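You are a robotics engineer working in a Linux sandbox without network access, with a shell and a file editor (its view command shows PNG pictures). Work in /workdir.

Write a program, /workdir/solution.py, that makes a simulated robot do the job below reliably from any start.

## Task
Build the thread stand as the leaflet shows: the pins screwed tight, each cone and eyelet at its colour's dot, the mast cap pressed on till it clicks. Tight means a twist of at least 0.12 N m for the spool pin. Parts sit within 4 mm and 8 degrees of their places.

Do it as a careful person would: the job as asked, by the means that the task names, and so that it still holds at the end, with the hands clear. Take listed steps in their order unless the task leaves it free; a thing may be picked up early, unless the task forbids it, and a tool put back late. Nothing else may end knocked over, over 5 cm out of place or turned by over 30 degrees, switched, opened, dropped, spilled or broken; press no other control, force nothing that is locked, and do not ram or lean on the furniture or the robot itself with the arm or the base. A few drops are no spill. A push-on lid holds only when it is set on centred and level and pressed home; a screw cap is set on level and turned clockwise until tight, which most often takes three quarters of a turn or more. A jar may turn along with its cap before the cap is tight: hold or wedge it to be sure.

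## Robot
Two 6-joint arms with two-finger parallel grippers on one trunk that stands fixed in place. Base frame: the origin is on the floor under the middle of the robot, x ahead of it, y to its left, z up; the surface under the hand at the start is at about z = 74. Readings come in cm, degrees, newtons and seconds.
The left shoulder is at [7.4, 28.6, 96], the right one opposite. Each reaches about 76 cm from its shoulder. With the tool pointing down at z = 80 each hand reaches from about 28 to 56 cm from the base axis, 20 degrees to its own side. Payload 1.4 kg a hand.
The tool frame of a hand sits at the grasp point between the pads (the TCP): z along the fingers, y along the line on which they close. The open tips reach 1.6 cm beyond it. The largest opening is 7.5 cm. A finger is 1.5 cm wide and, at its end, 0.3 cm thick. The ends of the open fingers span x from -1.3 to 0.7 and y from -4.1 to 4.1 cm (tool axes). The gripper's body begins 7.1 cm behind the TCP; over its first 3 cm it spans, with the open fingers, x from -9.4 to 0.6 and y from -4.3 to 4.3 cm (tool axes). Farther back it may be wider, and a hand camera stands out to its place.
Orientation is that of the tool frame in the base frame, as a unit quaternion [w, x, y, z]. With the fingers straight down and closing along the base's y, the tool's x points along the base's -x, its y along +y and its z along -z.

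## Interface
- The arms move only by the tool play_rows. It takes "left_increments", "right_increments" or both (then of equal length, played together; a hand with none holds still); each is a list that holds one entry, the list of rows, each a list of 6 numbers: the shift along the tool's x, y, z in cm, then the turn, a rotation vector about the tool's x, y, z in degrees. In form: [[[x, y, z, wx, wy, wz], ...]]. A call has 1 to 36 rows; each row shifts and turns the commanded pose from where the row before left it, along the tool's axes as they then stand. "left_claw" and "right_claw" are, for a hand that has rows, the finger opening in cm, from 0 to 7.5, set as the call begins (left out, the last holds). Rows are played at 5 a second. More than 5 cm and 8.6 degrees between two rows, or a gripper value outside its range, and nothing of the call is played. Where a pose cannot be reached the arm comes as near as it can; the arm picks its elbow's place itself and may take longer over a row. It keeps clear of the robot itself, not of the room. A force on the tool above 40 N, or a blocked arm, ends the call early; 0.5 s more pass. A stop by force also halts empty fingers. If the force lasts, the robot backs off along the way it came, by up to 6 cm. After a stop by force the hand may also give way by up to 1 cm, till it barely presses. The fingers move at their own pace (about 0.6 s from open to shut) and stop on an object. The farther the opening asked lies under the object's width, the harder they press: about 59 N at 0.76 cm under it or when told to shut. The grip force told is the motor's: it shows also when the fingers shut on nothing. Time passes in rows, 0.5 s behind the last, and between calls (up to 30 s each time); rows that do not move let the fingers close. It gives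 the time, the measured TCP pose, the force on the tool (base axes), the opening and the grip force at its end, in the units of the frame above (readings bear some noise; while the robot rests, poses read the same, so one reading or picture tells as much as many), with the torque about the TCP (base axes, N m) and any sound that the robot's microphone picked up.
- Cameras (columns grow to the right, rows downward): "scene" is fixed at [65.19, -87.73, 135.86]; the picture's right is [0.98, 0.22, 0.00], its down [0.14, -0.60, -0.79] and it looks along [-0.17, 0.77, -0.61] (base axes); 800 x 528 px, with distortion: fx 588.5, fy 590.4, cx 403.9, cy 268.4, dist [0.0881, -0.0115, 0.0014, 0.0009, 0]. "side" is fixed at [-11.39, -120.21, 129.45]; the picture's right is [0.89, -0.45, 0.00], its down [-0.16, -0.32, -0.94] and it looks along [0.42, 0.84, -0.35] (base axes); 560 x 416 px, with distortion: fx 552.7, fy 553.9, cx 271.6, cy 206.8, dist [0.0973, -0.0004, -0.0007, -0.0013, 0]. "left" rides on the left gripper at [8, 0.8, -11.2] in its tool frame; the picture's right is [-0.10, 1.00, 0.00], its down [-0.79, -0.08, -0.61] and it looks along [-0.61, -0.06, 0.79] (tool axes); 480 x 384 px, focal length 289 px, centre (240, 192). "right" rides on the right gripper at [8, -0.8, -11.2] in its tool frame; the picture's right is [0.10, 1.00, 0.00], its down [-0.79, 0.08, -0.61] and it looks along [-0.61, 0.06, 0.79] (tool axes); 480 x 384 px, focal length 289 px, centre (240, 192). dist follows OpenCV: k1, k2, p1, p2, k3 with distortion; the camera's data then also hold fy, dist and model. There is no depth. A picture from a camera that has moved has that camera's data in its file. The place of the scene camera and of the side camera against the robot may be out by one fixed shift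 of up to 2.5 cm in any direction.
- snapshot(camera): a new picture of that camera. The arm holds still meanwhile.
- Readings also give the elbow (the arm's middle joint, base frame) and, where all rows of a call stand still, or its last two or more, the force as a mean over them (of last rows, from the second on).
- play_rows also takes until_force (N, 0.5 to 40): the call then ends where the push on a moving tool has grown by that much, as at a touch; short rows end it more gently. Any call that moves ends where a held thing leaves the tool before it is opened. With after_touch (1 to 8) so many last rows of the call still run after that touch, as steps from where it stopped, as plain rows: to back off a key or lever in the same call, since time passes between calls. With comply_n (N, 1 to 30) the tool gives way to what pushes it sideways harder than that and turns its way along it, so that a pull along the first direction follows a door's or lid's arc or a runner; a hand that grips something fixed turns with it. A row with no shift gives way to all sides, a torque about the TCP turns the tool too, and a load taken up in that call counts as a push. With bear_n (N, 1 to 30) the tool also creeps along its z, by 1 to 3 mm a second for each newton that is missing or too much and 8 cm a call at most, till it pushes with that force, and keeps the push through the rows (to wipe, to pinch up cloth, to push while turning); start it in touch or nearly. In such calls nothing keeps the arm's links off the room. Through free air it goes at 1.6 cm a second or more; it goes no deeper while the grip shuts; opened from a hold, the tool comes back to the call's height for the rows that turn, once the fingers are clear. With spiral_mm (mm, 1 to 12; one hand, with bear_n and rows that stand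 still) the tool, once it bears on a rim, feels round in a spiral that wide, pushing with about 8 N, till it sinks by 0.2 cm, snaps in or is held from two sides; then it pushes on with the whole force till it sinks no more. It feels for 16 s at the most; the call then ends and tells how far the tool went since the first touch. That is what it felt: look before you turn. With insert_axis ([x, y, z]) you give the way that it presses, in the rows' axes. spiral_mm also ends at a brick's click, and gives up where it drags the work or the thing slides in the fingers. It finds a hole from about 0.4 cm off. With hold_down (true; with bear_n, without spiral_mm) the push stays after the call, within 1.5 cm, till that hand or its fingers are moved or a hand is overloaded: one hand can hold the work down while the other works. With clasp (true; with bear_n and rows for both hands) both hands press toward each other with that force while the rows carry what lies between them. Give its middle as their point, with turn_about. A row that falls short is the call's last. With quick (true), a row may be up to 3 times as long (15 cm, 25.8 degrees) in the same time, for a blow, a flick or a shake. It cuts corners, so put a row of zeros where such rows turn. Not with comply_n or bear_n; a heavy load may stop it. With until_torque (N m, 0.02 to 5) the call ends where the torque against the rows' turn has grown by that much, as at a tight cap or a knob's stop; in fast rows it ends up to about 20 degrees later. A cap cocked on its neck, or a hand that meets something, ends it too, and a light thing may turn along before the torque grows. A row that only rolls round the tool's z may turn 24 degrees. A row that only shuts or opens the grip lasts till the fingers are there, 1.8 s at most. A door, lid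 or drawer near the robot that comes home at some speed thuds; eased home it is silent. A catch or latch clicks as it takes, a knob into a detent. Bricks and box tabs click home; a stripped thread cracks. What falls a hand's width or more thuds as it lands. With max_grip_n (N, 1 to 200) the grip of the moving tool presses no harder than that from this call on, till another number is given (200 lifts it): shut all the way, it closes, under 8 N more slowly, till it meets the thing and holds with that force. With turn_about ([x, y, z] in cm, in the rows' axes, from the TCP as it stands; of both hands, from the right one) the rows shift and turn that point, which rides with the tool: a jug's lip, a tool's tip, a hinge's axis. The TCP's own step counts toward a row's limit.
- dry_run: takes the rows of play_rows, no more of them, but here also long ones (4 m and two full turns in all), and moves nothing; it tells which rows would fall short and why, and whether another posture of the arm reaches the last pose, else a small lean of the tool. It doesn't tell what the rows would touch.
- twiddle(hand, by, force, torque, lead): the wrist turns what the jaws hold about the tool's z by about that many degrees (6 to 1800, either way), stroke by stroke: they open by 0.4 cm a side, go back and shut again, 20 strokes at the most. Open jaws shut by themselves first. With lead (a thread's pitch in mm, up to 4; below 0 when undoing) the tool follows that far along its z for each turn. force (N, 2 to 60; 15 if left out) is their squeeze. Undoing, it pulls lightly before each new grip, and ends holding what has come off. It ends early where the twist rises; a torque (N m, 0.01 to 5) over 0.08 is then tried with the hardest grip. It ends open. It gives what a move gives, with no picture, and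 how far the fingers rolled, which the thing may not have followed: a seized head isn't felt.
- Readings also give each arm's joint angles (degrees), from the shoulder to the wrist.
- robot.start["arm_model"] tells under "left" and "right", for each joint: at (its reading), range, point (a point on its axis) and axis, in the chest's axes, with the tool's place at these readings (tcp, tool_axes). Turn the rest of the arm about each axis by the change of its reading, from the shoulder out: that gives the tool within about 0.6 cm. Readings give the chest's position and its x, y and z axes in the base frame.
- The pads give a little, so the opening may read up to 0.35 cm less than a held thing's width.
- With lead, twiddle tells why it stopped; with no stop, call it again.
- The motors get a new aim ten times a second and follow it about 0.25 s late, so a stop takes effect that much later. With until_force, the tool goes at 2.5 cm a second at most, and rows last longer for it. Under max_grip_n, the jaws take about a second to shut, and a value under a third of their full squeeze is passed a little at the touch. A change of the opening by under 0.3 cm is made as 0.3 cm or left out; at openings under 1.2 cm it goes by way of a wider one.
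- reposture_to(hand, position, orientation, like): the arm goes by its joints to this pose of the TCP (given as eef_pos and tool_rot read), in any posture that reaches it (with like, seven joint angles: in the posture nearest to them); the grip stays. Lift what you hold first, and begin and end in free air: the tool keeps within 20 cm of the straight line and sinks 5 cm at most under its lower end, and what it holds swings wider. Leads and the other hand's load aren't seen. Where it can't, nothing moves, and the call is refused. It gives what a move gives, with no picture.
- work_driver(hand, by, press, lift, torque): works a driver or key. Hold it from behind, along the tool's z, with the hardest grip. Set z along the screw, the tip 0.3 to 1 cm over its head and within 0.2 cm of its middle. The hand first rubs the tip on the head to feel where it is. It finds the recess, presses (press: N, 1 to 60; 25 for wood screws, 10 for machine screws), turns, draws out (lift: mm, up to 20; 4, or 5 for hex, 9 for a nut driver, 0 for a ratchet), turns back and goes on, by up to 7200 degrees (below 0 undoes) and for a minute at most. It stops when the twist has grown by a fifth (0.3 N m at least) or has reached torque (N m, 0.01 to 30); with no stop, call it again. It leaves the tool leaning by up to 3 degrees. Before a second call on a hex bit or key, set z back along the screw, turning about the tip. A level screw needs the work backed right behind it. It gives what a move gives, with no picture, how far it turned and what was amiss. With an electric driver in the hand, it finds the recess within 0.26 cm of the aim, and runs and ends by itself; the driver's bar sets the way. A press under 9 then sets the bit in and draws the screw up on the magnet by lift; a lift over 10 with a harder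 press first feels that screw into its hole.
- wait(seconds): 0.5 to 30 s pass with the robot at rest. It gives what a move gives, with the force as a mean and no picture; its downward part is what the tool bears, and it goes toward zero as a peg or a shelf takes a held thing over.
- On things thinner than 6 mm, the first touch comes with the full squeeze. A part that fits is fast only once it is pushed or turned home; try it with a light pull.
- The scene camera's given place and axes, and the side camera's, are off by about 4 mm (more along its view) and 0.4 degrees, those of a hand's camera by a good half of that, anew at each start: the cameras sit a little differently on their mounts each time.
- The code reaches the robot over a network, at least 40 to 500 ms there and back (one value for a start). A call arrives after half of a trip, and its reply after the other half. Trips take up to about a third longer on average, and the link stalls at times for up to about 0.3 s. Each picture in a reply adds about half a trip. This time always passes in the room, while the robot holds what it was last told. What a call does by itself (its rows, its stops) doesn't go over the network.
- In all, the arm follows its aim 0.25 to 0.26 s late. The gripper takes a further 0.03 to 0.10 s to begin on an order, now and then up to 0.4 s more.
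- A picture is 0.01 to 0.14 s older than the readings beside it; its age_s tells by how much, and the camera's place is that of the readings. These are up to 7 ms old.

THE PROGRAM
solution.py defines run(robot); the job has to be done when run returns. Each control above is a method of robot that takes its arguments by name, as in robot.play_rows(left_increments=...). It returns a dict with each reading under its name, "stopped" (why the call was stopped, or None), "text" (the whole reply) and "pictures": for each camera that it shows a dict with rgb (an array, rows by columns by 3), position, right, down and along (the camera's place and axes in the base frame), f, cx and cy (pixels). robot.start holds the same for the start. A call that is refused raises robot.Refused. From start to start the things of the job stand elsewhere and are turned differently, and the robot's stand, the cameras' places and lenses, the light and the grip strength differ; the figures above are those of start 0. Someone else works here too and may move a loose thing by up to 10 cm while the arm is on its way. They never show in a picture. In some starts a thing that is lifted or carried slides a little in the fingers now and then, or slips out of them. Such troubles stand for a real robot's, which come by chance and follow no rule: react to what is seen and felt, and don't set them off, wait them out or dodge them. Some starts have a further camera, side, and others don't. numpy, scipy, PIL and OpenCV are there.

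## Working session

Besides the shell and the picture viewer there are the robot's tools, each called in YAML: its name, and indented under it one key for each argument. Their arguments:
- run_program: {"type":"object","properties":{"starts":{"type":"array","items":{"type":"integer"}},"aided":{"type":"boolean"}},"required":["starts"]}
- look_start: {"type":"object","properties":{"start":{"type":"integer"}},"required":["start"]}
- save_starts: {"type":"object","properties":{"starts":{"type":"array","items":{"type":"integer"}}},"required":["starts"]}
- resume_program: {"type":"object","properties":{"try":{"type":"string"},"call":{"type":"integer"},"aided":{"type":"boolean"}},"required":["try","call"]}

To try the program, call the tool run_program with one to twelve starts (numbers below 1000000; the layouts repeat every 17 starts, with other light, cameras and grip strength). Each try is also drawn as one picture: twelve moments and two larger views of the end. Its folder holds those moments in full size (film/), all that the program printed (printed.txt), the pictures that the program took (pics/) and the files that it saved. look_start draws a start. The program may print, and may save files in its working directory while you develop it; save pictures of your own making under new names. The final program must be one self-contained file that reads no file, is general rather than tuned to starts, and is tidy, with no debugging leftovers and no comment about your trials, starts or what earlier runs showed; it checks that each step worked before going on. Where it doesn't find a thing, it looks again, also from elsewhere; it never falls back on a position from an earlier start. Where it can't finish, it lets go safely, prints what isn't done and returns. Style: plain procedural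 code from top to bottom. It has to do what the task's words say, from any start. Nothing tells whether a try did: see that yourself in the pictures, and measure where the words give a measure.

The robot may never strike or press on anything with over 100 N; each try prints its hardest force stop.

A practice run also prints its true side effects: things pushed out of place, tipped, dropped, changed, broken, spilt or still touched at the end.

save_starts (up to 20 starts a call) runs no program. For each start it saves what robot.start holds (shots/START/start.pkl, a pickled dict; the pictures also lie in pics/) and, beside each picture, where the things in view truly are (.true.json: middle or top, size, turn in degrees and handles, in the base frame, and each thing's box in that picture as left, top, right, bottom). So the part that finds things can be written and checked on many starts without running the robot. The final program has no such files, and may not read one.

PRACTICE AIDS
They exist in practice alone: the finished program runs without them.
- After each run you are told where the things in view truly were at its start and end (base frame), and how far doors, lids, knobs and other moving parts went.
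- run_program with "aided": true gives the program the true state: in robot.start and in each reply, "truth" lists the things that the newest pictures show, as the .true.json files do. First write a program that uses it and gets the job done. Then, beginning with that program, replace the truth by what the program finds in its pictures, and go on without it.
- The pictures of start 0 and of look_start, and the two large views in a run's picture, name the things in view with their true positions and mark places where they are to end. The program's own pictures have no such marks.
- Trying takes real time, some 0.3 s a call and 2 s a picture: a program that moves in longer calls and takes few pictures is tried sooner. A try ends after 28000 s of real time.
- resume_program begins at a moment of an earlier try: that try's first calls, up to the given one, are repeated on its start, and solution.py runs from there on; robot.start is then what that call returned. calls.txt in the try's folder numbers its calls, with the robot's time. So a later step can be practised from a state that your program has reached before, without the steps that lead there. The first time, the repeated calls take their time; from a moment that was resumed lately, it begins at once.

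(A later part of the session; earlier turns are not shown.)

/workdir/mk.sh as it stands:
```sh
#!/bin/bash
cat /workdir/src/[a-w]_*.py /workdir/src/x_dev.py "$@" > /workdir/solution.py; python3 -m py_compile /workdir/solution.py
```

```bash
cd /workdir && cat src/g_plan.py src/e_parts.py
```

```text
# ---------------------------------------------------------------- keeping clear

# Balls round the hand (middle in the tool's frame, radius) that must keep off the robot's body.
HAND_BALLS = np.array([[8.9, 0, -13.1, 3.25], [4.8, 0, -14.2, 5.5], [-4.4, 2.26, -5.7, 7.27],
                       [-4.4, -2.26, -5.7, 7.27], [0, 0, 0, 4.75], [-4.4, 0, -16.6, 5]])


def body_gap(hand, q):
    """How far the hand stays from the trunk's beam and from its own arm's column."""
    p = (forward(hand, q) @ np.c_[HAND_BALLS[:, :3], np.ones(6)].T).swapaxes(-1, -2)[..., :3]
    beam = norm(p - np.clip(p, [-20, -42.3, 80.7], [14.45, 42.3, 85.2]))
    column = norm(p - np.clip(p, shoulder(hand) - 11 * Z, shoulder(hand) + 1.6 * Z)) - 3.5
    return (np.minimum(beam, column) - HAND_BALLS[:, 3]).min(-1)


def awkwardness(hand, T):
    """What it costs to stand at a pose: more near the joints' stops, infinite out of reach."""
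    q = joints_for(hand, T, 2)
    room, gap = margin(q), body_gap(hand, q)
    cost = (6 / np.maximum(room, 1) + (25 / np.maximum(q[..., 2] - 13.8, 1)) ** 2 + (q[..., 4] / 60) ** 2
            + (q[..., 5] / 130) ** 2 + .7 * np.maximum(3 - gap, 0))
    return np.where((room > 1.5) & (gap > .8) & (T[..., 1, 3] * SIDE[hand] > -32), cost, np.inf)


def obstacles(*but):
    return np.r_[points_of([p for p in state['parts'] if not any(p is other for other in but)]), state['strange']]


def over_table(T, body):
    return (T[..., 2, :3] @ body[1].reshape(-1, 3).T).min(-1) + T[..., 2, 3] - TABLE


def gaps(hand, q, body, points):
    """How far each piece of the hand and the arm stays from the points, and the hand from the table."""
    T = true_tool(hand, q)
    _, elbow, bend, wrist = arm_points(hand, q)
    balls = np.array([wrist, bend, .75 * bend + .25 * elbow, .5 * bend + .5 * elbow])
    near = np.r_[points[norm(points - (T[:3, 3] + wrist) / 2) < 24], [[0, 0, 0]]]
    inside = body[0][..., :3] @ apply(inv(T), near).T + body[0][..., 3:]
    return np.r_[inside.max(1).min(1), norm(near - balls[:, None]).min(1) - 4.5, over_table(T, body)]


def crowding(hand, T, rise, body, points):
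    """What it costs to come straight down to a pose between the points."""
    d = np.min([gaps(hand, joints_for(hand, shifted(T, up * Z)), body, points)
                for up in np.linspace(0, rise, int(rise / 3) + 1)], 0)
    return np.inf if d.min() < .2 else (np.maximum(1.8 - d, 0) ** 2).sum() / 2


def raised(hand, q, body):
    """The posture with the shoulder drawn back till the hand passes over the loose parts."""
    while over_table(true_tool(hand, q), body) < 15 and q[1] > -40:
        q = q + [0, -2, .7, 0, 0, 0]
    return q


def route(hand, goal, body, points):
    """A path of joint readings that passes over and between the parts."""
    def room(q):
        return min(gaps(hand, q, body, points).min(), body_gap(hand, q) - .5, margin(q) + 1)

    start = joints(hand)
    random = np.random.default_rng(0)
    (a, room_a), (b, room_b) = ((forward(hand, q)[:3, 3], room(q)) for q in (start, goal))
    best = -np.inf, None
    for attempt in range(-1 if norm(a - b) < 10 else 0, 120):
        vias = [raised(hand, q, body) for q in (start, goal)] if attempt >= 0 else []
        if attempt > 0:
            vias.insert(1, np.mean(vias, 0))
            vias = [q + min(attempt / 20, 1.5) * size * random.normal([0, -3, 3, -2, 0, 0], [6, 7, 9, 9, 5, 5])
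                    for q, size in zip(vias, (1, 1.5, 1))]
        stops = [start] + vias + [goal]
        path = [q for p, r in zip(stops, stops[1:]) for q in swing(hand, p, r, 3)]
        spare = 0
        for q, p in zip(path, forward(hand, np.array(path))[:, :3, 3]):
            spare = min(spare, room(q) - min(2.5, room_a + .15 * norm(p - a), room_b + .15 * norm(p - b)))
            if spare < best[0]:
                break
        best = max(best, (spare, path), key=lambda option: option[0])
        if best[0] > -.3:
            break
    return best[1]


def lift(hand, height):
    """Straight up, or as far up as the arm goes."""
    path = np.array(line(hand, told(hand), shifted(told(hand), height * Z), 1.5))
    play(hand, path[np.minimum.accumulate(np.minimum(margin(path), body_gap(hand, path))) > .4])


def holding(part):
    return abs(width(part['hand']) - part['grasp']['across']) < .2 * part['grasp']['across'] + .2


def travel(hand, T, part=None, claw=None):
    """Goes to a pose by a clear way, with the part that the hand holds, if any."""
    for other in SIDE:
        if other != hand and state['busy'] == other:
            travel(other, parking(other))
    body = hand_body(max(width(hand), claw or 0), part)
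    for _ in range(3):
        state['told'][hand], state['busy'] = read_pose(hand), hand
        if play(hand, route(hand, joints_for(hand, T), body, obstacles(part)), claw) or part and not holding(part):
            break
        lift(hand, 3)


# ---------------------------------------------------------------- choosing how to move a part

SPOTS = np.array([[x, y, TABLE] for x in np.arange(26, 62, 4.5) for y in np.arange(-45, 46, 4.5)])


def holds_of(kind):
    return [(hand, g) for hand in SIDE for g in GRASPS[kind]]


def turns_of(kind):
    return pose(R=rot(Z, np.array(SPINS[kind])))


def rise_over(kind, P, T):
    """How far the hand rises from T to have its tips well over a part at P."""
    return np.maximum(apply(P, SKINS[kind])[:, 2].max() + 3.5 - T[..., 2, 3], 4.5)


def hold_costs(kind, P, shifts=np.zeros((1, 3)), rise=None):
    """The costs of holding a part at shifts of a pose: by shift, by hand and grasp, and by spin."""
    costs = np.full((len(shifts), 2 * len(GRASPS[kind]), len(SPINS[kind])), np.inf, np.float32)
    for k, (hand, g) in enumerate(holds_of(kind)):
        T = P @ turns_of(kind) @ g['pose']
        usable = (abs(T[:, 2, 1]) < .1) & (over_table(shifted(T, shifts[0]), g['body']) > .3)
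        if usable.any():
            T = T[usable]
            up = np.outer(rise_over(kind, P, T) if rise is None else np.full(len(T), rise), Z)
            low, high = (awkwardness(hand, (pose(shifts)[:, None] @ A).reshape(-1, 4, 4)) for A in (T, shifted(T, up)))
            costs[:, k, usable] = (g['cost'] + .7 * low + .5 * high).reshape(len(shifts), -1)
    return costs


def free_places(part, points):
    """Poses at which a part can be laid down for a while, their tolls and their costs of holding."""
    kind = part['kind']
    if kind not in state['lays']:
        rests = rests_of(kind, 2)[::1 + (kind != 'guide')]
        state['lays'][kind] = (np.concatenate([shifted(rest, SPOTS) for rest in rests]),
                               np.concatenate([hold_costs(kind, rest, SPOTS) for rest in rests]))
    places, costs = state['lays'][kind]
    edge = cv2.distanceTransform(state['table'].astype(np.uint8), cv2.DIST_L2, 5) * CELL
    cells = ((places[:, :2, :3] @ SKINS[kind][::3].T + places[:, :2, 3:]).swapaxes(1, 2) - GRID[0, 0, :2]) / CELL
    room = cv2.remap(np.minimum(edge - .5, distance_map(points)).astype(np.float32),
                     cells[..., ::-1].astype(np.float32), None, cv2.INTER_LINEAR).min(1)
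    tolls = 4 + .6 * np.maximum(5 - room, 0) + 2 * (places[:, 2, 2] < .9) + norm(places[:, :2, 3] - centre(part)[:2]) / 40
    return places[room > 1.5], tolls[room > 1.5], costs[room > 1.5]


def best_chain(costs, tolls, ends):
    """The cheapest moves (from, hold, to) from place 0 to one of the ends, and their cost."""
    total, came = np.r_[0, np.full(len(costs) - 1, np.inf)], np.zeros((len(costs), 2), int)
    for _ in range(4):
        lifted = total[:, None] + costs
        laid = lifted.min(0) + costs + tolls[:, None]
        hold, better = laid.argmin(1), laid.min(1) < total
        came[better] = np.c_[lifted.argmin(0)[hold], hold][better]
        total = np.minimum(total, laid.min(1))
    chain, place = [], ends[total[ends].argmin()]
    cost = total[place]
    while place and cost < np.inf:
        chain.insert(0, (*came[place], place))
        place = came[place][0]
    return chain, cost


def plan_move(part, seat=None, rise=0.0, hold=None, keep_off=np.zeros((0, 3))):
    """The next move of a part on its way to a seat, by way of free places where one grasp can't do it.

    With no seat the part only goes to a free place away from the points keep_off.
    """
    kind, points = part['kind'], obstacles(part)
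    holds, turns = holds_of(kind), turns_of(kind)
    places, tolls, costs = free_places(part, np.r_[points, keep_off])
    places, tolls = np.r_[[part['pose'], part['pose'] if seat is None else seat], places], np.r_[0, 0, tolls]
    costs = np.r_[hold_costs(kind, places[0]), hold_costs(kind, places[1], rise=rise), costs] + 1.5
    for k, (hand, g) in enumerate(holds):
        if seat is None or hold and not (hand == hold[0] and g is hold[1]):
            costs[1, k] = np.inf
        if 'held' in part and not (hand == part['hand'] and g is part['grasp']):
            costs[0, k] = np.inf
    least, checked = costs.min(2), set()
    while True:
        chain, cost = best_chain(least, tolls, np.arange(2, len(places)) if seat is None else np.array([1]))
        stances = {(n, k, costs[n, k].argmin()) for a, k, b in chain for n in (a, b)}
        if stances <= checked:
            break
        for n, k, spin in stances - checked:
            T = places[n] @ turns[spin] @ holds[k][1]['pose']
            up = rise if n == 1 else rise_over(kind, places[n], T)
            costs[n, k, spin] += crowding(holds[k][0], T, up, holds[k][1]['body'], points) - 1.5
            least[n, k] = costs[n, k].min()
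        checked |= stances
    if not chain:
        return dict(cost=np.inf)
    _, k, n = chain[0]
    return dict(cost=cost, part=part, hand=holds[k][0], grasp=holds[k][1], last=len(chain) == 1,
                turn=turns[costs[0, k].argmin()], place=places[n] @ turns[costs[n, k].argmin()])


# ---------------------------------------------------------------- the parts

PIN = [solid(0, 1.4, 1.09), solid(1.4, 7.75, .3, edges='sides'), solid(7.75, 8, .3, .16, edges='top')]
HOLDER = [solid(0, .32, 2.74), solid(.33, .33, 2.74), solid(.32, 3.72, 1.95, 1.68, edges='sides'),
          solid(3.72, 4.38, 1.68, 1.37, edges='sides'), solid(4.39, 4.39, 1.37), solid(4.39, 4.39, .36)]
CONE = [solid(0, 1.05, 2.25), solid(1.05, 9.8, 2.78, 2.05), solid(9.8, 10.2, 2.05, 1.73),
        solid(10.2, 11, 1.46, 1.42, edges='top'), solid(11.01, 11.01, 1.16)]
TUBE = [solid(0, 12.5, .69, a=.5), solid(12.51, 12.51, .45, a=.5)]
EXTENSION = [solid(0, .3, .26, .41, a=.5, edges='foot'), solid(.3, 2.4, .41, a=.5, edges='sides'),
             solid(2.4, 10.4, .7, a=.5), solid(10.4, 11.8, .38, a=.5, edges='top'),
             solid(11.8, 12.6, .27, edges='top')]
GUIDE = ([solid(0, 1.4, .92, a=.48, edges='top'), solid(1.41, 1.41, .42, a=.48)]
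         + [prism(rectangle(*x, -.38, .38, .59), rectangle(*x, -.38, .38, .6))
            for x in ((-12.95, -1.4), (1.4, 12.95))]
         + [solid(0, .6, .74, at=(x, -1.04)) for x in STUDS[:, 0]]
         + [solid(.61, .61, .27, at=(x, -1.04)) for x in STUDS[:, 0]])
CAP = [solid(0, 1.45, .92), solid(1.45, 1.8, .92, .68, edges='top')]


def posed(shape, T, edges=True):
    """A shape at a pose; without edges it only hides things."""
    return [dict(s, lo=apply(T, s['lo']), hi=apply(T, s['hi']), planes=s['planes'] @ inv(T),
                 edges=s['edges'] if edges else None) for s in shape if edges or not s['flat']]


def skin(shape):
    """Points about a centimetre apart on a shape's sides and tops."""
    points = []
    for s in shape:
        lo, hi = s['lo'], s['hi']
        rings = [hi + (lo - hi) * t for t in np.linspace(0, 1, int(hi[0, 2] - lo[0, 2]) + 2)]
        rings += [hi + (hi.mean(0) - hi) * t for t in np.linspace(0, 1, 8)]
        points += [r + (np.roll(r, -1, 0) - r) * t for r in rings for t in np.linspace(0, 1, 30)]
    points = np.concatenate(points)
    return points[np.unique(np.round(points / .9), axis=0, return_index=True)[1]]


def hand_body(opening, part=None):
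    """Faces and corners of boxes round the hand, its camera and the part that it holds."""
    solids = gripper(opening) + [box(-8, -.8, -3.6, 3.6, -19, -10), box(0, 8, -1.5, 1.5, -14, -11.4),
                                 box(7.8, 10.5, -2.1, 2.1, -13.8, -10.9)]
    corners = np.array([np.r_[s['lo'], s['hi']] for s in solids])
    corners[..., 2] = np.minimum(corners[..., 2], .5)          # the very tips may touch the table
    planes = np.array([s['planes'] for s in solids])
    if part:
        s = box(*np.c_[SKINS[part['kind']].min(0), SKINS[part['kind']].max(0)].ravel())
        planes = np.r_[planes, [s['planes'] @ inv(part['held'])]]
        corners = np.r_[corners, [apply(part['held'], np.r_[s['lo'], s['hi']])]]
    return planes, corners


def grasp(height, toward, tilt, depth, across, cost=0.0, at=(0, 0)):
    """A way to hold a part: at a height on its axis, so deep along the fingers, so wide."""
    G = tool((*at, height), toward, tilt) @ pose((.4 * max(1 - depth, 0), 0, -depth))
    return dict(pose=G, across=across, opening=across + 1.8, body=hand_body(across + 1.8), cost=cost)


RACK = [box(-6.2, 6.2, -2.6, 2.6, 0, .8)] + [solid(.8, 3, 1.25, a=.5, at=(x, 0)) for x in (-3.2, 3.2)]
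IN_RACK = dict(tube=pose((-3.2, 0, .78)), extension=pose((3.2, 0, .78)))
FULL_RACK = RACK + posed(TUBE, IN_RACK['tube']) + posed(EXTENSION, IN_RACK['extension'])
SHAPES = dict(base=BASE, pin=PIN, holder=HOLDER, cone=CONE, tube=TUBE, extension=EXTENSION,
              guide=GUIDE, cap=CAP, rack=RACK, full_rack=FULL_RACK)
SKINS = {kind: skin(shape) for kind, shape in SHAPES.items()}
LOOKS = dict(holder=['white'], cone=COLOURS, extension=['dark'], cap=['orange'])
# The tilts at which a part can rest, and the turns about its axis that leave it the same.
TILTS = dict(pin=[0, 97], holder=[0, 107.3, 180], cone=[0, 94.8], cap=[0, 90, 180], tube=[90],
             extension=[90], guide=[0])
ROUND = range(0, 360, 15)
SPINS = dict(base=[0], pin=ROUND, holder=ROUND, cone=ROUND, tube=[0, 180], extension=[0, 180],
             guide=[0], cap=ROUND)
SQUEEZE = dict(base=200, pin=38, holder=30, cone=20, tube=45, extension=45, guide=45, cap=200)

NUT_GRASPS = [grasp(.8 + t / 130, 0, t, 1, 2.15, t / 15) for t in (0, 10, 20, 30, 40)]
GRASPS = dict(
    base=[grasp(3.1 + t / 200, a, t, .7, (2.3, 3.25)[a % 180 > 0], abs(t - 20) / 40, SOCKET[:2])
          for a in range(0, 360, 90) for t in range(0, 61, 5)],
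    pin=NUT_GRASPS + [grasp(5.9, 0, 66, 1.1, .6), grasp(4.8, 0, -52, 1.3, .6, .5), grasp(4.8, 0, -60, 1.2, .6, .5)]
    + [grasp(3.6, 0, t + a, .8 + t / 130, .6) for a in (97, -97) for t in (0, 20, 40)],
    holder=[grasp(2.6, 0, t, .4, 3.5, abs(t - 25) / 40) for t in range(-5, 56, 10)]
    + [grasp(3.5, 0, 60, depth, 3.4, cost) for depth, cost in ((1, 3), (1.7, 12))]
    + [grasp(2.8, 0, t, .4, 3.5, 2) for t in (75, 107, 135, 165, 180, 195, -107, -75, -60)],
    cone=[grasp(8, 0, t, -.4, 4.4, abs(t - 45) / 40) for t in range(5, 76, 10)]
    + [grasp(6, 0, t, -.4, 4.8, 2) for t in (95, 120, -95, -70, -50)],
    tube=[grasp(11, a, t, .3, w, cost + abs(t - 45) / 40)
          for a, w, cost in ((0, 1.4, 0), (90, 2.4, 1)) for t in range(5, 76, 10)]
    + [grasp(9, 90, t, 1.1, 2.4, 3) for t in (60, 90, 120, -90, -60)],
    extension=[grasp(7.5, a, t, 0, w, cost + abs(t - 50) / 40)
               for a, w, cost in ((0, 1.4, 0), (90, 2.4, 1)) for t in range(5, 76, 10)]
    + [grasp(7, 90, t, 1.1, 2.4, 3) for t in (60, 90, 120, -90, -60)],
    guide=[grasp(.75 + abs(t) / 150, a, t, 1, 1.84, abs(t - 20) / 40) for a in (0, 180) for t in range(-10, 46, 10)]
    + [grasp(1.12 + t / 160, a, t, 1, 2.8, 1 + abs(t - 35) / 40) for a in (90, 270) for t in (15, 25, 35, 40, 45)],
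    cap=[grasp(.8 + t / 150, 0, t, 1, 1.84, abs(t - 20) / 40) for t in range(0, 46, 5)]
    + [grasp(.9, 0, t, 1, 1.84, 2) for t in (90, 135, 180, -90, -45)])

# Where on the base the parts belong, in the leaflet's order.
SEATS = dict(pin=STUDS, holder=STUDS + 1.4 * Z, cone=STUDS + 1.7 * Z, tube=[(0, 4.4, 1.6)],
             extension=[(0, 4.4, 11.7)], guide=[(0, 4.4, 22.1)], cap=[(0, 4.4, 23.5)])
```

```bash
cd /workdir && cat src/f_find.py src/d_cal.py
```

```text
# ---------------------------------------------------------------- finding things

PAINTS = dict(yellow=(46, 8, .5), green=(120, 30, .2), red=(3, 11, .4), blue=(221, 20, .3),
              orange=(25, 7, .58))
CELL = .5
GRID = np.stack(np.meshgrid(np.arange(18, 90, CELL), np.arange(-72, 72, CELL), [TABLE], indexing='ij'), -1)[:, :, 0]
WITHIN_REACH = np.minimum(*(norm(GRID[..., :2] - shoulder(hand)[:2]) for hand in SIDE)) < 77


def paint(view, name):
    """How much each pixel looks like a colour, from 0 to 1."""
    if name not in view:
        hue, vivid, light = cv2.split(cv2.cvtColor(cv2.blur(view['rgb'], (2, 2)).astype(np.float32),
                                                   cv2.COLOR_RGB2HSV))
        if name in PAINTS:
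            middle, spread, least = PAINTS[name]
            likeness = np.exp(-.5 * (wrap(hue - middle) / spread) ** 2) * np.clip((vivid - least) / .15, 0, 1)
        elif name == 'white':
            likeness = np.clip((.32 - vivid) / .12, 0, 1) * np.clip((light - 70) / 40, 0, 1)
        else:
            likeness = np.clip((125 - light) / 35, 0, 1) * np.clip((.45 - vivid) / .15, 0, 1)
        view[name] = likeness * ~view['mask']
    return view[name]


def sample(view, image, points):
    """An image's values at a table of places, 0 outside the picture."""
    uv = pixel(view, apply(inv(view['eye']), points)).astype(np.float32)
    return cv2.remap(np.asarray(image, np.float32), uv, None, cv2.INTER_LINEAR)


def in_sight(view, points):
    return sample(view, ~view['mask'], points)


def best_row(maps, slack):
    """The score and the pose of the best row of yellow, green, red and blue spots in maps of the table."""
    size = 2 * int(slack / CELL) + 1
    maps = [cv2.blur(cv2.dilate(m, np.ones((size, size))), (3, 3)) for m in maps]
    best = 0, np.eye(4)
    for yaw in range(0, 360, 3):
        steps = np.round(np.outer(STUDS[:, 0], rot(Z, yaw)[:2, 0]) / CELL).astype(int)
        score = sum(np.roll(m, -step, (0, 1)) for m, step in zip(maps, steps))
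        if score.max() > best[0]:
            best = score.max(), upright(*GRID.reshape(-1, 3)[score.argmax(), :2], yaw)
    return best


def find_base(views):
    """A rough pose of the base from its dots, in pictures of an arm that is not yet calibrated."""
    found = []
    for view in views:
        on_plate = np.clip(4 * cv2.blur(paint(view, 'dark'), (25, 25)) - 1, 0, 1)
        score, row = best_row([sample(view, paint(view, c) * on_plate, GRID + 1.6 * Z) for c in COLOURS], 1)
        found.append((score, view, row @ pose(5 * Y)))
    for _, view, base in sorted(found, key=lambda f: -f[0])[:6]:
        sighting = measure_base(view, base, 3)
        if sighting[1] > .65:
            return base, (view, sighting)


def best_views(views, p, count):
    """The nearest views that show a place."""
    around = [p + [[0, 0, 0], [3, 0, 0], [-3, 0, 0], [0, 3, 0], [0, -3, 0]]]
    rated = [(in_sight(v, around).mean() / norm(v['eye'][:3, 3] - p), i) for i, v in enumerate(views)]
    return [views[i] for worth, i in sorted(rated, reverse=True)[:count] if worth > .008]


def on_edges(view, shape, T, shifts):
    """For shifts of a pose, how much of the outline lies on edges and how much is in sight.

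    Each is told for the whole outline and for its rims, which a mere straight edge doesn't match.
    """
    points, tangents, _ = contour(shape, apply(inv(T), view['eye'][:3, 3]), .35)
    C = inv(view['eye']) @ T
    a, b = (pixel(view, apply(C, points + .01 * tangents)) - pixel(view, apply(C, points))).T
    across = np.c_[b * b - a * a, -2 * a * b] / (a * a + b * b + 1e-12)[:, None]
    weights = np.c_[np.ones(len(points)), (abs(tangents[:, 2]) < .5) + 1e-6]
    weights /= weights.sum(0)
    places = apply(T, points) + shifts[:, None]
    return (sample(view, edge_directions(view), places) * across).sum(2) @ weights, in_sight(view, places) @ weights


def rating(measures):
    hits, seen = np.sum(measures, 0)
    whole, rims = np.maximum(hits / (seen + .12 * len(measures)), 0).T
    return np.sqrt(whole * (.75 * rims + .25 * whole))


def scan(views, shape, rests, allowed, level=0.0):
    """The poses on the allowed cells at which a shape's outline lies best on edges, the best first."""
    found = []
    cells = np.argwhere(allowed)
    patches = (cells - cells.min(0, initial=999)) // 24
    for patch in np.unique(patches, axis=0):
        places = GRID[tuple(cells[(patches == patch).all(1)].T)] + level * Z
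        middle = places.mean(0)
        seeing = best_views(views, middle, 4)
        for rest in rests if seeing else []:
            score = rating([on_edges(v, shape, shifted(rest, middle), places - middle) for v in seeing])
            for _ in range(3):
                found.append((score.max(), shifted(rest, places[score.argmax()])))
                score = score * (norm(places - places[score.argmax()]) > 3)
    return [T for _, T in sorted(found, key=lambda f: -f[0])]


def locate(views, shape, guess, spread, search=0.0, reaches=(6, 4, 2.5, 1.5)):
    """A part's pose and match; spread is how far it may lie from the guess along and about the base's axes.

    With search, level shifts of up to that length and turns about the vertical are tried first.
    """
    middle = pose(guess[:3, 3])

    def moved(x):
        return middle @ twist(x) @ inv(middle) @ guess

    start, best = np.zeros(6), 0
    if search:
        steps = np.linspace(-search, search, 29)
        shifts = np.array([(x, y, 0) for x in steps for y in steps if np.hypot(x, y) <= search])
        for turn in np.linspace(-2, 2, 9 if spread[5] else 1) * spread[5]:
            score = rating([on_edges(v, shape, moved(np.r_[np.zeros(5), turn]), shifts) for v in views])
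            score *= 1 - .2 * (norm(shifts) / search) ** 2
            if score.max() > best:
                start, best = np.r_[shifts[score.argmax()], 0, 0, turn], score.max()
    x, match, _ = fit([(v, shape, lambda x, C=inv(v['eye']): C @ moved(x)) for v in views],
                      np.maximum(spread, 1e-3), 0, reaches, start)
    return moved(x), match


def painted(views, kind, T, name):
    """How much of a part has a colour."""
    inside = [apply(T, SKINS[kind] * [.6, .6, .9])]
    return (sum(sample(v, paint(v, name), inside).mean() for v in views)
            / (sum(in_sight(v, inside).mean() for v in views) + .01))


def likeness(views, kind, T):
    """How well the views show a part of this kind at a pose, from 0 to about 0.7."""
    shifts = (GRID[:5, :5].reshape(-1, 3) - GRID[2, 2]) * .3
    measures = [np.array(on_edges(v, SHAPES[kind], T, shifts)) for v in views]
    measures = sorted((m[:, m[0].sum(1).argmax()] for m in measures), key=lambda m: -m[0].sum())
    score = rating(measures[:max(2, len(views) - 2)])
    if kind in LOOKS:
        score *= min(1, .4 + max(painted(views, kind, T, name) for name in LOOKS[kind]))
    return score


def resting(kind, tilt, yaw):
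    """A part's pose on a surface through the origin, with its middle above the origin."""
    R = rot(Z, yaw) @ rot(X, tilt)
    corners = np.concatenate([np.r_[s['lo'], s['hi']] for s in SHAPES[kind]])
    T = pose(R=R) @ pose(-corners[:, 2].max() / 2 * Z)
    return shifted(T, -apply(T, corners)[:, 2].min() * Z)


def rests_of(kind, ways):
    """The poses in which a part may rest, for the likeliest so many ways of lying."""
    return [resting(kind, tilt, yaw) for tilt in TILTS[kind][:ways]
            for yaw in (ROUND if tilt % 180 or SPINS[kind] != ROUND else [0])]


def centre(part):
    return apply(part['pose'], SKINS[part['kind']][:, 2].max() / 2 * Z)


def points_of(parts):
    return np.concatenate([apply(part['pose'], SKINS[part['kind']]) for part in parts] + [[[0, 0, 0]]])


def apart(part, others):
    """The distances in plan from a part's points to the nearest of the others."""
    return cKDTree(points_of(others)[:, :2]).query(points_of([part])[:-1, :2])[0]


def distance_map(points):
    return cKDTree(points[:, :2]).query(GRID[..., :2], distance_upper_bound=15)[0]


def bare_table(views, base):
    """The cells of the table on which nothing lies: they show no edges and join up round the base."""
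    spots = GRID + .7 * Z
    edges = []
    for view in views:
        seen = (in_sight(view, spots) > .99) & (norm(spots - view['eye'][:3, 3]) < 62)
        strength = cv2.dilate(np.maximum(norm(edge_directions(view)), view['mask']), np.ones((3, 3)))
        edges.append(np.where(seen, sample(view, strength, spots), 9))
    edges = np.sort(edges, 0)
    low = np.take_along_axis(edges, (edges < 9).sum(0, keepdims=True) // 4, 0)[0]
    regions = cv2.connectedComponents((low < .2).astype(np.uint8), connectivity=4)[1]
    ring = regions[(abs(distance_map(points_of([base])) - 4) < 2) & (regions > 0)]
    return regions == np.bincount(ring).argmax()


def candidates(views, kind, rests, allowed, count, level=0.0):
    """Parts of a kind that the views may show, the likeliest first, each with its score."""
    found = []
    for T in scan(views, SHAPES[kind], rests, allowed, level):
        part = dict(kind=kind, pose=T)
        if len(found) < count and all(norm(centre(part) - centre(p)) > 1.5
                                      or abs(p['pose'] - T)[:3, :3].max() > .6 for p in found):
            found.append(part)
    for part in found:
        seeing = best_views(views, centre(part), 6)
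        if seeing:
            part['pose'] = locate(seeing[:4], SHAPES[kind], part['pose'], [.5, .5, 0, 0, 0, 8], reaches=(5, 4, 3, 2))[0]
        part['score'] = likeness(seeing, kind, part['pose']) if seeing else 0
    return sorted(found, key=lambda part: -part['score'])


def find_guide(views, allowed):
    spots = GRID + .6 * Z
    seen = sum(in_sight(v, spots) for v in views)
    _, row = best_row([sum(sample(v, paint(v, c), spots) for v in views) * allowed / (seen + .3) for c in COLOURS], .5)
    seeing = best_views(views, row[:3, 3], 6)
    T = locate(seeing, GUIDE, row @ pose(1.04 * Y), [1, 1, 0, 0, 0, 3], search=1.5)[0]
    return [dict(kind='guide', pose=T, score=likeness(seeing, 'guide', T))] if seeing else []


def find_rack(views, allowed):
    """The rack with the mast's two pieces in it, sought round each dark upright thing."""
    found = []
    for part in candidates(views, 'extension', [upright(0, 0, a, .78) for a in (0, 60, 120)], allowed, 4)[:2]:
        rests = [upright(0, 0, a, 0) @ pose(-3.2 * X) for a in ROUND]
        found += candidates(views, 'full_rack', rests, norm(GRID - part['pose'][:3, 3]) < 1.8, 3)
    return sorted(found, key=lambda part: -part['score'])


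def spanned(cells):
    outline = cv2.convexHull(np.argwhere(cells)[:, ::-1].astype(np.int32))
    return cv2.fillConvexPoly(np.zeros(cells.shape, np.uint8), outline, 1) > 0


def standing_free(part, others):
    """How surely a small part lies on the table with bare top round it, from 0 to 1."""
    bare, away = state['bare'], distance_map(points_of([part]))
    top = spanned(bare)
    ring = (abs(away - 2.5) < .7) & top & (distance_map(points_of(others)) > 2)
    return min(1, 1.4 * bare[ring].sum() / (ring.sum() + 10)) * ((top & ~bare)[away < .6].sum() / ((away < .6).sum() + 1)) ** 2


def find_parts(views, base):
    """The loose parts that the views show, each kind in the number that the leaflet names at most."""
    bare = state['bare'] = bare_table(views, base)
    on_table = cv2.blur(bare.astype(np.float32), (29, 29))
    parts = [base]
    for kind, count in dict(guide=1, cone=4, holder=4, cap=1, full_rack=1, pin=4).items():
        allowed = (distance_map(points_of(parts)) > .9) & (on_table > (0 if kind == 'cone' else .08)) & WITHIN_REACH
        if kind == 'guide':
            found = find_guide(views, allowed)
        elif kind == 'full_rack':
            found = find_rack(views, allowed)
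        elif kind == 'pin':
            _, blobs, sizes, _ = cv2.connectedComponentsWithStats(
                (allowed & spanned(bare) & ~bare & (on_table > .4)).astype(np.uint8))
            found = [part for k in np.flatnonzero(sizes[:, 4] > 15)[1:]
                     for part in candidates(views, kind, rests_of(kind, 2), blobs == k, min(5 + sizes[k, 4] // 20, 14))]
            for part in found:
                part['score'] *= standing_free(part, parts)
            found.sort(key=lambda part: -part['score'])
        else:
            found = candidates(views, kind, rests_of(kind, 1), allowed, 10)
        for part in found:
            if count and part['score'] > .17 and np.mean(apart(part, parts) < .7) < .15:
                parts.append(part)
                count -= 1
    return parts

# ---------------------------------------------------------------- calibration

def aim(hand, target, distance, toward, tilt, off_axis=22):
    """A pose from which the hand camera sees the target in the clear part of its picture."""
    R = tool((0, 0, 0), toward, tilt)[:3, :3]
    sight = state['mount'][hand][:3, 3] + distance * rot(Y, -off_axis)[:, 2]
    return pose(target - R @ sight, R)


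def measure_fingers(hand):
    """Measures where the open fingers lie in the camera's frame."""
    view = look(hand)
    view['mask'][:] = False
    view['mask'][200:] = True
    C = tool_in_camera(hand)
    x, match, information = fit([(view, gripper(view['opening']), lambda x: twist(x) @ C)],
                                [1] * 6, search=8, reaches=(4, 3, 2, 1.5))
    return twist(x) @ C, match, information


def measure_base(view, base, spread):
    """The base's pose in the camera's frame, with the match and the information."""
    best = None
    for turn, depth in ((0, 0), (3, 0), (-3, 0), (0, 1.2), (0, -1.2), (6, 0), (-6, 0)):
        C = twist([0, 0, depth, 0, 0, turn]) @ inv(true_camera(view['hand'], view['q'])) @ base
        x, match, information = fit([(view, BASE, lambda x: twist(x) @ C)],
                                    np.repeat([.4 * spread, spread], 3), search=int(12 * spread),
                                    reaches=(10, 10, 7, 7, 5, 3, 2, 1.5)[4 * (spread < 1.5):])
        if best is None or match > best[1]:
            best = twist(x) @ C, match, information
        if match > .85 or spread < 1.5:
            break
    return best


def bundle(fingers, sightings, base):
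    """Both arms' errors and the base's place that best explain all the measurements."""
    def weights(measurement):
        return inv(np.linalg.cholesky(inv(measurement[2]) + np.diag([.03] * 3 + [.06] * 3) ** 2))

    def misses(x):
        r = [x[:-4], x[-4:] / [3, 3, 10, .5]]
        for hand, errors in zip(SIDE, np.split(x[:-4], 2)):
            e = ERROR_MEAN + ERROR_SPREAD * errors
            e[8] += x[-1]
            state['arm'][hand] = arm_model(hand, e)
            r.append(weights(fingers[hand]) @ untwist(fingers[hand][0] @ state['arm'][hand]['camera']))
            if seen[hand]:
                q, C, W = seen[hand]
                r += list(W @ untwist(C @ inv(base @ upright(*x[-4:-1], 0)) @ true_camera(hand, q))[..., None])
        return np.concatenate(r, axis=None)

    seen = {hand: [np.array(column) for column in zip(*[(view['q'], m[0], weights(m)) for view, m in sightings
                                                        if view['hand'] == hand and m[1] > .7])] for hand in SIDE}
    start = np.concatenate([(state['arm'][hand]['error'] - ERROR_MEAN) / ERROR_SPREAD for hand in SIDE])
    x = least_squares(misses, np.r_[start, 0, 0, 0, 0], loss='soft_l1', f_scale=2.5, ftol=1e-4).x
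    misses(x)
    return base @ upright(*x[-4:-1], 0)


def calibration_poses(hand, base, count=7):
    """Postures that differ widely and show the whole base."""
    target = apply(base, [0, 0, 1.6])
    ends = apply(base, [[x, y, 1.6] for x in (-9, 9) for y in (-5, 5)])
    options = []
    for toward in range(-120, 121, 10):
        for tilt in range(-30, 51, 10):
            for distance in (26, 32, 38, 44):
                T = aim(hand, target, distance, toward, tilt, 22 if tilt < 15 else 18)
                q = joints_for(hand, T)
                lowest = apply(T, [[0, 0, 2], [-9.4, 0, -4.7], [10, 0, -11]])[:, 2].min()
                seen = apply(inv(T @ state['mount'][hand]), ends)
                seen = seen[:, :2] / seen[:, 2:]
                if (margin(q) > 6 and lowest > TABLE + 14.5 and 20 < T[0, 3] < 58 and T[2, 3] < 106
                        and T[1, 3] * SIDE[hand] > -18 and abs(seen[:, 0]).max() < .85
                        and seen[:, 1].min() > -.72):
                    options.append(q)
    options = np.array(options)
    weight = np.array([1, 1, 1, 1.5, 1.5, .7])
    chosen = [options[norm(options[:, 4:]).argmin()]]
    while len(chosen) < count:
        chosen.append(options[np.min([norm((options - q) * weight) for q in chosen], 0).argmax()])
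    return chosen[:1] + sorted(chosen[1:], key=lambda q: q[5])


def parking(hand):
    return tool((27, 44 * SIDE[hand], 99), 15 * SIDE[hand], 8)


def calibrate(fingers, sightings, base):
    """Measures the base from many postures of both arms. Gives its pose."""
    for hand in SIDE:
        for k, q in enumerate(calibration_poses(hand, base)):
            travel(hand, true_tool(hand, q))
            view = look(hand)
            sightings.append((view, measure_base(view, base, 4 if k < 3 else 2)))
            base = bundle(fingers, sightings, base)
    return base


def begin(robot):
    state.update(robot=robot, reply=robot.start, mount={}, arm={}, told={}, lays={}, parts=[],
                 strange=np.zeros((0, 3)), busy=None)
    for hand in SIDE:
        state['mount'][hand] = inv(read_pose(hand)) @ camera_pose(robot.start['pictures'][hand])
        state['told'][hand] = read_pose(hand)
        state['arm'][hand] = arm_model(hand, ERROR_MEAN)
```

```bash
cd /workdir && cat src/c_vis.py; ls runs | tail -20; head -c 300 solution.py; tail -12 solution.py
```

```text
# ---------------------------------------------------------------- shapes

def prism(lo, hi, edges='outline'):
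    """A convex solid between two rings. edges: which of its edges to look for in pictures."""
    lo, hi = np.array(lo, float), np.array(hi, float)
    n = np.cross(np.roll(lo, -1, 0) - lo, hi - lo)
    n /= norm(n)[:, None]
    planes = np.r_[np.c_[n, -(n * lo).sum(1)], [[0, 0, -1, lo[0, 2]], [0, 0, 1, -hi[0, 2]]]]
    return dict(lo=lo, hi=hi, planes=planes, edges=edges, flat=hi[0, 2] - lo[0, 2] < .01)


def solid(z0, z1, r0, r1=None, a=0.0, b=0.0, at=(0.0, 0.0), edges='outline'):
    """A cylinder or cone, drawn out by a along x and b along y; a flat mark if z0 == z1."""
    t = (np.arange(40) + .5) * np.pi / 20
    u = np.c_[np.cos(t), np.sin(t)]
    core = at + np.sign(u) * [a, b]
    return prism(np.c_[core + r0 * u, np.full(40, z0)],
                 np.c_[core + (r1 or r0) * u, np.full(40, max(z1, z0 + 1e-3))], edges)


def rectangle(x0, x1, y0, y1, z):
    y0, y1 = sorted((y0, y1))
    return [[x1, y0, z], [x1, y1, z], [x0, y1, z], [x0, y0, z]]


def box(x0, x1, y0, y1, z0, z1, edges='outline'):
    return prism(rectangle(x0, x1, y0, y1, z0), rectangle(x0, x1, y0, y1, z1), edges)


def gripper(opening, tip=1.4):
    shape = [box(-9.4, .7, -4.4, 4.4, -10, -6.1, None)]
    for s in (1, -1):
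        rings = [rectangle(back, .63, s * (opening / 2 + inner), s * (opening / 2 + outer), z)
                 for back, inner, outer, z in ((-9.4, .1, 2.4, -6.1), (-6.3, .1, 2.3, -4.9),
                                               (-3.1, -.03, .76, -1.5), (-1.73 + .907 * tip, -.03, .49 - .186 * tip, tip))]
        shape += [prism(*rings[:2], None), prism(*rings[1:3], None), prism(*rings[2:], 'top')]
    return shape


COLOURS = ('yellow', 'green', 'red', 'blue')
STUDS = np.array([[x, -.8, 1.6] for x in (-12, -4, 4, 12)])
SOCKET = np.array([0, 4.4, 4.4])
BASE = ([solid(.39, 1.6, 2, a=14.4, b=4.13),
         solid(1.6, 4.4, 1.16, a=.48, at=SOCKET[:2], edges='top'),
         solid(4.41, 4.41, .78, a=.48, at=SOCKET[:2])]
        + [solid(1.61, 1.61, .8, at=(x, -5)) for x in STUDS[:, 0]]
        + [solid(1.6, 2.42, .27, at=p[:2]) for p in STUDS])


def hidden(points, eye, planes, slack=0.03):
    """Which of the points a convex solid hides from the eye."""
    d0 = points @ planes[:, :3].T + planes[:, 3] + slack
    d1 = planes[:, :3] @ eye + planes[:, 3] + slack
    with np.errstate(all='ignore'):
        t = d0 / (d0 - d1)
    enter = np.where(d0 > 0, np.where(d1 > 0, 9, t), 0).max(1)
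    leave = np.where((d0 <= 0) & (d1 > 0), t, 1).min(1)
    return enter < leave


def contour(shape, eye, gap):
    """Points along the outlines that the eye sees, their tangents and their solids' numbers."""
    starts, ends, owners = [], [], []
    for k, s in enumerate(shape):
        facing = s['planes'][:, :3] @ eye + s['planes'][:, 3] > 0
        side, lo, hi = facing[:-2], s['lo'], s['hi']
        if s['flat']:
            edges = [(hi, np.roll(hi, -1, 0), np.full(len(hi), facing[-1]))]
        else:
            edges = [(lo, hi, side != np.roll(side, 1)),
                     (hi, np.roll(hi, -1, 0), side != facing[-1]),
                     (lo, np.roll(lo, -1, 0), side != facing[-2])]
            edges = {'outline': edges, 'top': edges[:2], 'foot': edges[::2], 'sides': edges[:1],
                     None: []}[s['edges']]
        for a, b, used in edges:
            starts.append(a[used])
            ends.append(b[used])
            owners.append(np.full(used.sum(), k))
    starts, ends, owners = map(np.concatenate, (starts, ends, owners))
    length = norm(ends - starts)
    reached = np.cumsum(length)
    at = np.arange(gap / 2, length.sum(), gap)
    i = np.searchsorted(reached, at)
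    tangents = (ends - starts)[i] / length[i, None]
    points = ends[i] - tangents * (reached[i] - at)[:, None]
    seen = np.ones(len(points), bool)
    for s in shape:
        if not s['flat']:
            seen[seen] = ~hidden(points[seen], eye, s['planes'])
    return points[seen], tangents[seen], owners[i][seen]


# ---------------------------------------------------------------- pictures

def camera_pose(picture):
    R = np.c_[picture['right'], picture['down'], picture['along']]
    return pose(picture['position'], Rotation.from_matrix(R).as_matrix())


def pixel(view, points):
    """Pixels of points given in the camera's frame."""
    return points[..., :2] / np.maximum(points[..., 2:], .5) * view['f'] + view['centre']


def silhouette(view, shape, C, grow=0):
    """The pixels that a shape covers. C is its pose in the camera's frame."""
    mask = np.zeros(view['rgb'].shape[:2], np.uint8)
    for s in shape:
        points = apply(C, np.r_[s['lo'], s['hi']])
        if points[:, 2].max() > 1:
            hull = cv2.convexHull(np.round(pixel(view, points) * 8).astype(np.int32))
            cv2.fillConvexPoly(mask, hull, 1, shift=3)
    return cv2.dilate(mask, np.ones((2 * grow + 1,) * 2)) > 0


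def tool_in_camera(hand):
    return inv(state['arm'][hand]['camera'])


def make_view(hand, picture, opening):
    smooth = cv2.GaussianBlur(picture['rgb'].astype(np.float32), (0, 0), .7)
    grey = smooth.mean(2, keepdims=True)
    view = dict(hand=hand, rgb=picture['rgb'], f=picture['f'], opening=opening,
                centre=np.array([picture['cx'], picture['cy']]) - .5,
                channels=np.concatenate([grey, 1.3 * (smooth - grey)], 2),
                q=inverse(hand, camera_pose(picture) @ inv(state['mount'][hand])))
    view['eye'] = true_camera(hand, view['q'])
    view['mask'] = silhouette(view, gripper(opening), tool_in_camera(hand), 3)
    view['mask'][300:] = True
    return view


def look(hand):
    picture = state['robot'].snapshot(camera=hand)['pictures'][hand]
    return make_view(hand, picture, width(hand))


def marks(view, shape, C, gap=3.0):
    """Outline points of a shape that are in sight: points, pixels, normals, solids' numbers."""
    eye = inv(C)[:3, 3]
    points, tangents, owners = contour(shape, eye, gap * max(.8 * norm(eye), 8) / view['f'])
    uv = pixel(view, apply(C, points))
    along = pixel(view, apply(C, points + .01 * tangents)) - uv
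    normals = along[:, ::-1] * [1, -1] / (norm(along)[:, None] + 1e-9)
    h, w = view['mask'].shape
    ok = (apply(C, points)[:, 2] > 2) & (uv > 3).all(1) & (uv < [w - 4, h - 4]).all(1)
    ok[ok] = ~view['mask'][uv[ok, 1].astype(int), uv[ok, 0].astype(int)]
    return points[ok], uv[ok], normals[ok], owners[ok]


def find_edges(view, uv, normals, reach):
    """How far along its normal the best edge lies from each pixel, and its contrast."""
    s = np.arange(-reach - 1, reach + 1.01, .5)
    profile = 0
    for aside in (-1, 0, 1):
        at = (uv + aside * normals[:, ::-1] * [1, -1])[:, None] + s[:, None] * normals[:, None]
        profile = profile + cv2.remap(view['channels'], at.astype(np.float32), None,
                                      cv2.INTER_LINEAR, borderMode=cv2.BORDER_REPLICATE) / 3
    step = norm(profile[:, 2:] - profile[:, :-2]) / (profile[..., 0].mean(1)[:, None] + 25)
    before, middle, after, s = step[:, :-2], step[:, 1:-1], step[:, 2:], s[2:-2]
    score = np.sqrt(middle) * (middle >= np.maximum(before, after)) * np.exp(-.5 * (s / reach) ** 2)
    best = np.arange(len(uv)), score.argmax(1)
    a, b, c = before[best], middle[best], after[best]
    return s[best[1]] + np.clip(.25 * (a - c) / (a - 2 * b + c - 1e-9), -.25, .25), b * (score[best] > 0)


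def edge_directions(view):
    """Each pixel's edge direction as a vector of the doubled angle, shorter where it is faint."""
    if 'directions' not in view:
        f = view['channels']
        gx, gy = (cv2.Sobel(f, cv2.CV_32F, *d) / 8 / (f[..., :1] + 25) for d in ((1, 0), (0, 1)))
        xx, yy, xy = (gx * gx).sum(2), (gy * gy).sum(2), (gx * gy).sum(2)
        d = np.dstack([xx - yy, 2 * xy]) / (xx + yy + .03 ** 2)[..., None]
        d[view['mask']] = 0
        view['directions'] = cv2.GaussianBlur(d, (0, 0), 1.2)
    return view['directions']


def best_shift(view, uv, normals, reach):
    """The shift in the picture that lays an outline best on the edges."""
    d = np.pad(edge_directions(view), ((reach, reach), (reach, reach), (0, 0)))
    score = np.zeros((2 * reach + 1,) * 2, np.float32)
    for (u, v), (a, b) in zip(np.round(uv).astype(int), normals):
        score += d[v:v + 2 * reach + 1, u:u + 2 * reach + 1] @ np.float32([a * a - b * b, 2 * a * b])
    row, column = np.unravel_index(score.argmax(), score.shape)
    return np.array([column - reach, row - reach])


def adjust(matches, x, spread, scale):
    """Robust least squares on (view, place, points, goal pixels, normals, weights)."""
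    def misses(y):
        return np.concatenate([((pixel(view, apply(place(y), points)) - goal) * normals).sum(1)
                               for view, place, points, goal, normals, _ in matches])
    weights = np.concatenate([m[5] for m in matches])
    for _ in range(3):
        r = misses(x)
        J = np.array([(misses(x + h) - r) / 1e-3 for h in np.eye(len(x)) * 1e-3]).T
        w = .1 * weights / (1 + (r / scale) ** 2) ** 2 / scale ** 2
        information = J.T @ (J * w[:, None]) + np.diag(spread ** -2.0)
        x = x - np.linalg.solve(information, J.T @ (w * r) + x / spread ** 2)
    return x, information, misses(x), weights


def fit(sights, spread, search=0, reaches=(6, 4, 2.5, 1.5), start=0.0):
    """Finds the numbers x that lay shapes on the edges in pictures.

    sights holds (view, shape, place), where place(x) is the shape's pose in the camera's frame.
    Returns x, the share of the outlines that lies on edges, and the information about x.
    """
    spread = np.array(spread, float)
    x = np.zeros(len(spread)) + start
    for reach in ([None] if search else []) + list(reaches):
        matches = []
        for view, shape, place in sights:
            points, uv, normals, _ = marks(view, shape, place(x))
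            if len(points) < 8:
                continue
            if reach is None:
                goal = uv + best_shift(view, uv, normals, search)
                matches += [(view, place, points, goal, np.tile(e, (len(uv), 1)), np.full(len(uv), 1e4))
                            for e in np.eye(2)]
            else:
                off, contrast = find_edges(view, uv, normals, reach)
                matches.append((view, place, points, uv + off[:, None] * normals, normals,
                                np.clip((contrast - .015) / .08, 0, 1)))
        if not matches:
            return x, 0.0, np.diag(spread ** -2.0)
        x, information, r, weights = adjust(matches, x, spread, .6 * reach if reach else 100)
    return x, np.mean((abs(r) < .7) * np.minimum(3 * weights, 1)), information

021_start22
021_start23
021_start24
021_start25
022_start19
023_start19
024_start24
025_start26
026_start27
026_start28
026_start29
026_start30
026_start31
026_start32
026_start33
027_start32
028_start32
029_start32
030_start32
031_start32
import cv2
import numpy as np
from scipy.optimize import least_squares, linear_sum_assignment
from scipy.spatial import cKDTree
from scipy.spatial.transform import Rotation

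# Lengths are in cm, angles in degrees, poses are 4 x 4 matrices in the robot's base frame.
X, Y, Z = np.eye(3)
SIDE = {'left'def resume(robot):
    t=robot.start['time']; n=start_no()
    if t==0: begin(robot); return False
    c=sorted(glob.glob(f'/workdir/runs/*_start{n}/s{t:.1f}.pkl'))
    mapped=len(c)==0 or len([p for p in pickle.load(open(c[-1],'rb'))['parts'] if 'seat' in p])<2 and n<34 and t<155
    load_state(robot,f'/workdir/v/s{n}.pkl' if mapped else c[-1]); state['base']=state['parts'][0]; return True
def run(robot):
    def job():
        if not resume(robot): get_bearings(); grip('left',0); save_state(f"s{state['reply']['time']:.1f}")
        draw_base()
        build()
    guarded(job)
```

```bash
cd /workdir && ./mk.sh src/t18.py
```

```text
(no output)
```

resume_program:
  try: "021_start17"
  call: 64
  aided: true

```text
start 17: the program ran to its end; ended at 1309 s after 784 calls; force stops 0; side effects: none; picture: runs/032_start17/film.png
truly, at the start (base frame, cm): thread stand base middle [58.2, -10.9, 76.2], turned 71.0 degrees; cone holder middle [37.8, 31.8, 76.2], turned -94.0 degrees; thread cone middle [60.1, -53.2, 79.5], turned 54.0 degrees; cone holder middle [32.2, 10.8, 76.2], turned -100.0 degrees; thread cone middle [46.3, -50.6, 79.5], turned 136.0 degrees; cone holder middle [48.8, 24.2, 76.2], turned 138.0 degrees; thread cone middle [61.6, -34.1, 79.5], turned -16.0 degrees; cone holder middle [35.9, 0.9, 76.2], turned -5.0 degrees; thread cone middle [57.5, -42.8, 79.5], turned -113.0 degrees; mast tube middle [35.7, -39.7, 81.0], turned -91.0 degrees; mast extension middle [35.6, -46.1, 81.1], turned -91.0 degrees; thread guide middle [35.0, -18.6, 74.7], turned -98.0 degrees; spool pin middle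 [42.5, -7.6, 74.7], turned 118.0 degrees; spool pin middle [41.0, 14.3, 74.7], turned 31.0 degrees; spool pin middle [52.2, 12.7, 74.7], turned 92.0 degrees; spool pin middle [35.7, 22.8, 74.7], turned -118.0 degrees
truly, at the end (base frame, cm): thread stand base middle [52.4, -12.2, 76.2], turned 77.0 degrees; cone holder middle [37.8, 31.8, 76.2], turned -94.0 degrees; thread cone middle [39.8, 18.0, 79.5], turned 97.0 degrees; cone holder middle [32.2, 10.8, 76.2], turned -100.0 degrees; thread cone middle [46.3, -50.6, 79.5], turned 136.0 degrees; cone holder middle [48.8, 24.2, 76.2], turned 138.0 degrees; thread cone middle [48.4, -40.5, 79.5], turned -44.0 degrees; cone holder middle [35.9, 0.9, 76.2], turned -5.0 degrees; thread cone middle [44.1, 8.9, 79.5], turned -53.0 degrees; mast tube middle [35.7, -39.7, 81.0], turned -91.0 degrees; mast extension middle [35.6, -46.1, 81.1], turned -91.0 degrees; thread guide middle [35.0, -18.6, 74.7], turned -98.0 degrees; spool pin middle [55.8, -0.7, 79.6], turned 85.0 degrees; spool pin middle [52.3, -16.3, 79.6], turned 149.0 degrees; spool pin middle [54.1, -8.5, 79.6], turned 60.0 degrees; spool pin middle [35.7, 22.8, 74.7], turned -118.0 degrees
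  ~~^^
  File "solution.py", line 1783, in job
    build()
    ~~~~~^^
  File "solution.py", line 1733, in build
    put_on(*jobs[0])
    ~~~~~~^^^^^^^^^^
  File "solution.py", line 1640, in put_on
    move = fetch(parts, seat, rise, hold)
  File "solution.py", line 1391, in fetch
    raise RuntimeError(f"the {parts[0]['kind']} could not be picked up")
RuntimeError: the pin could not be picked up
```

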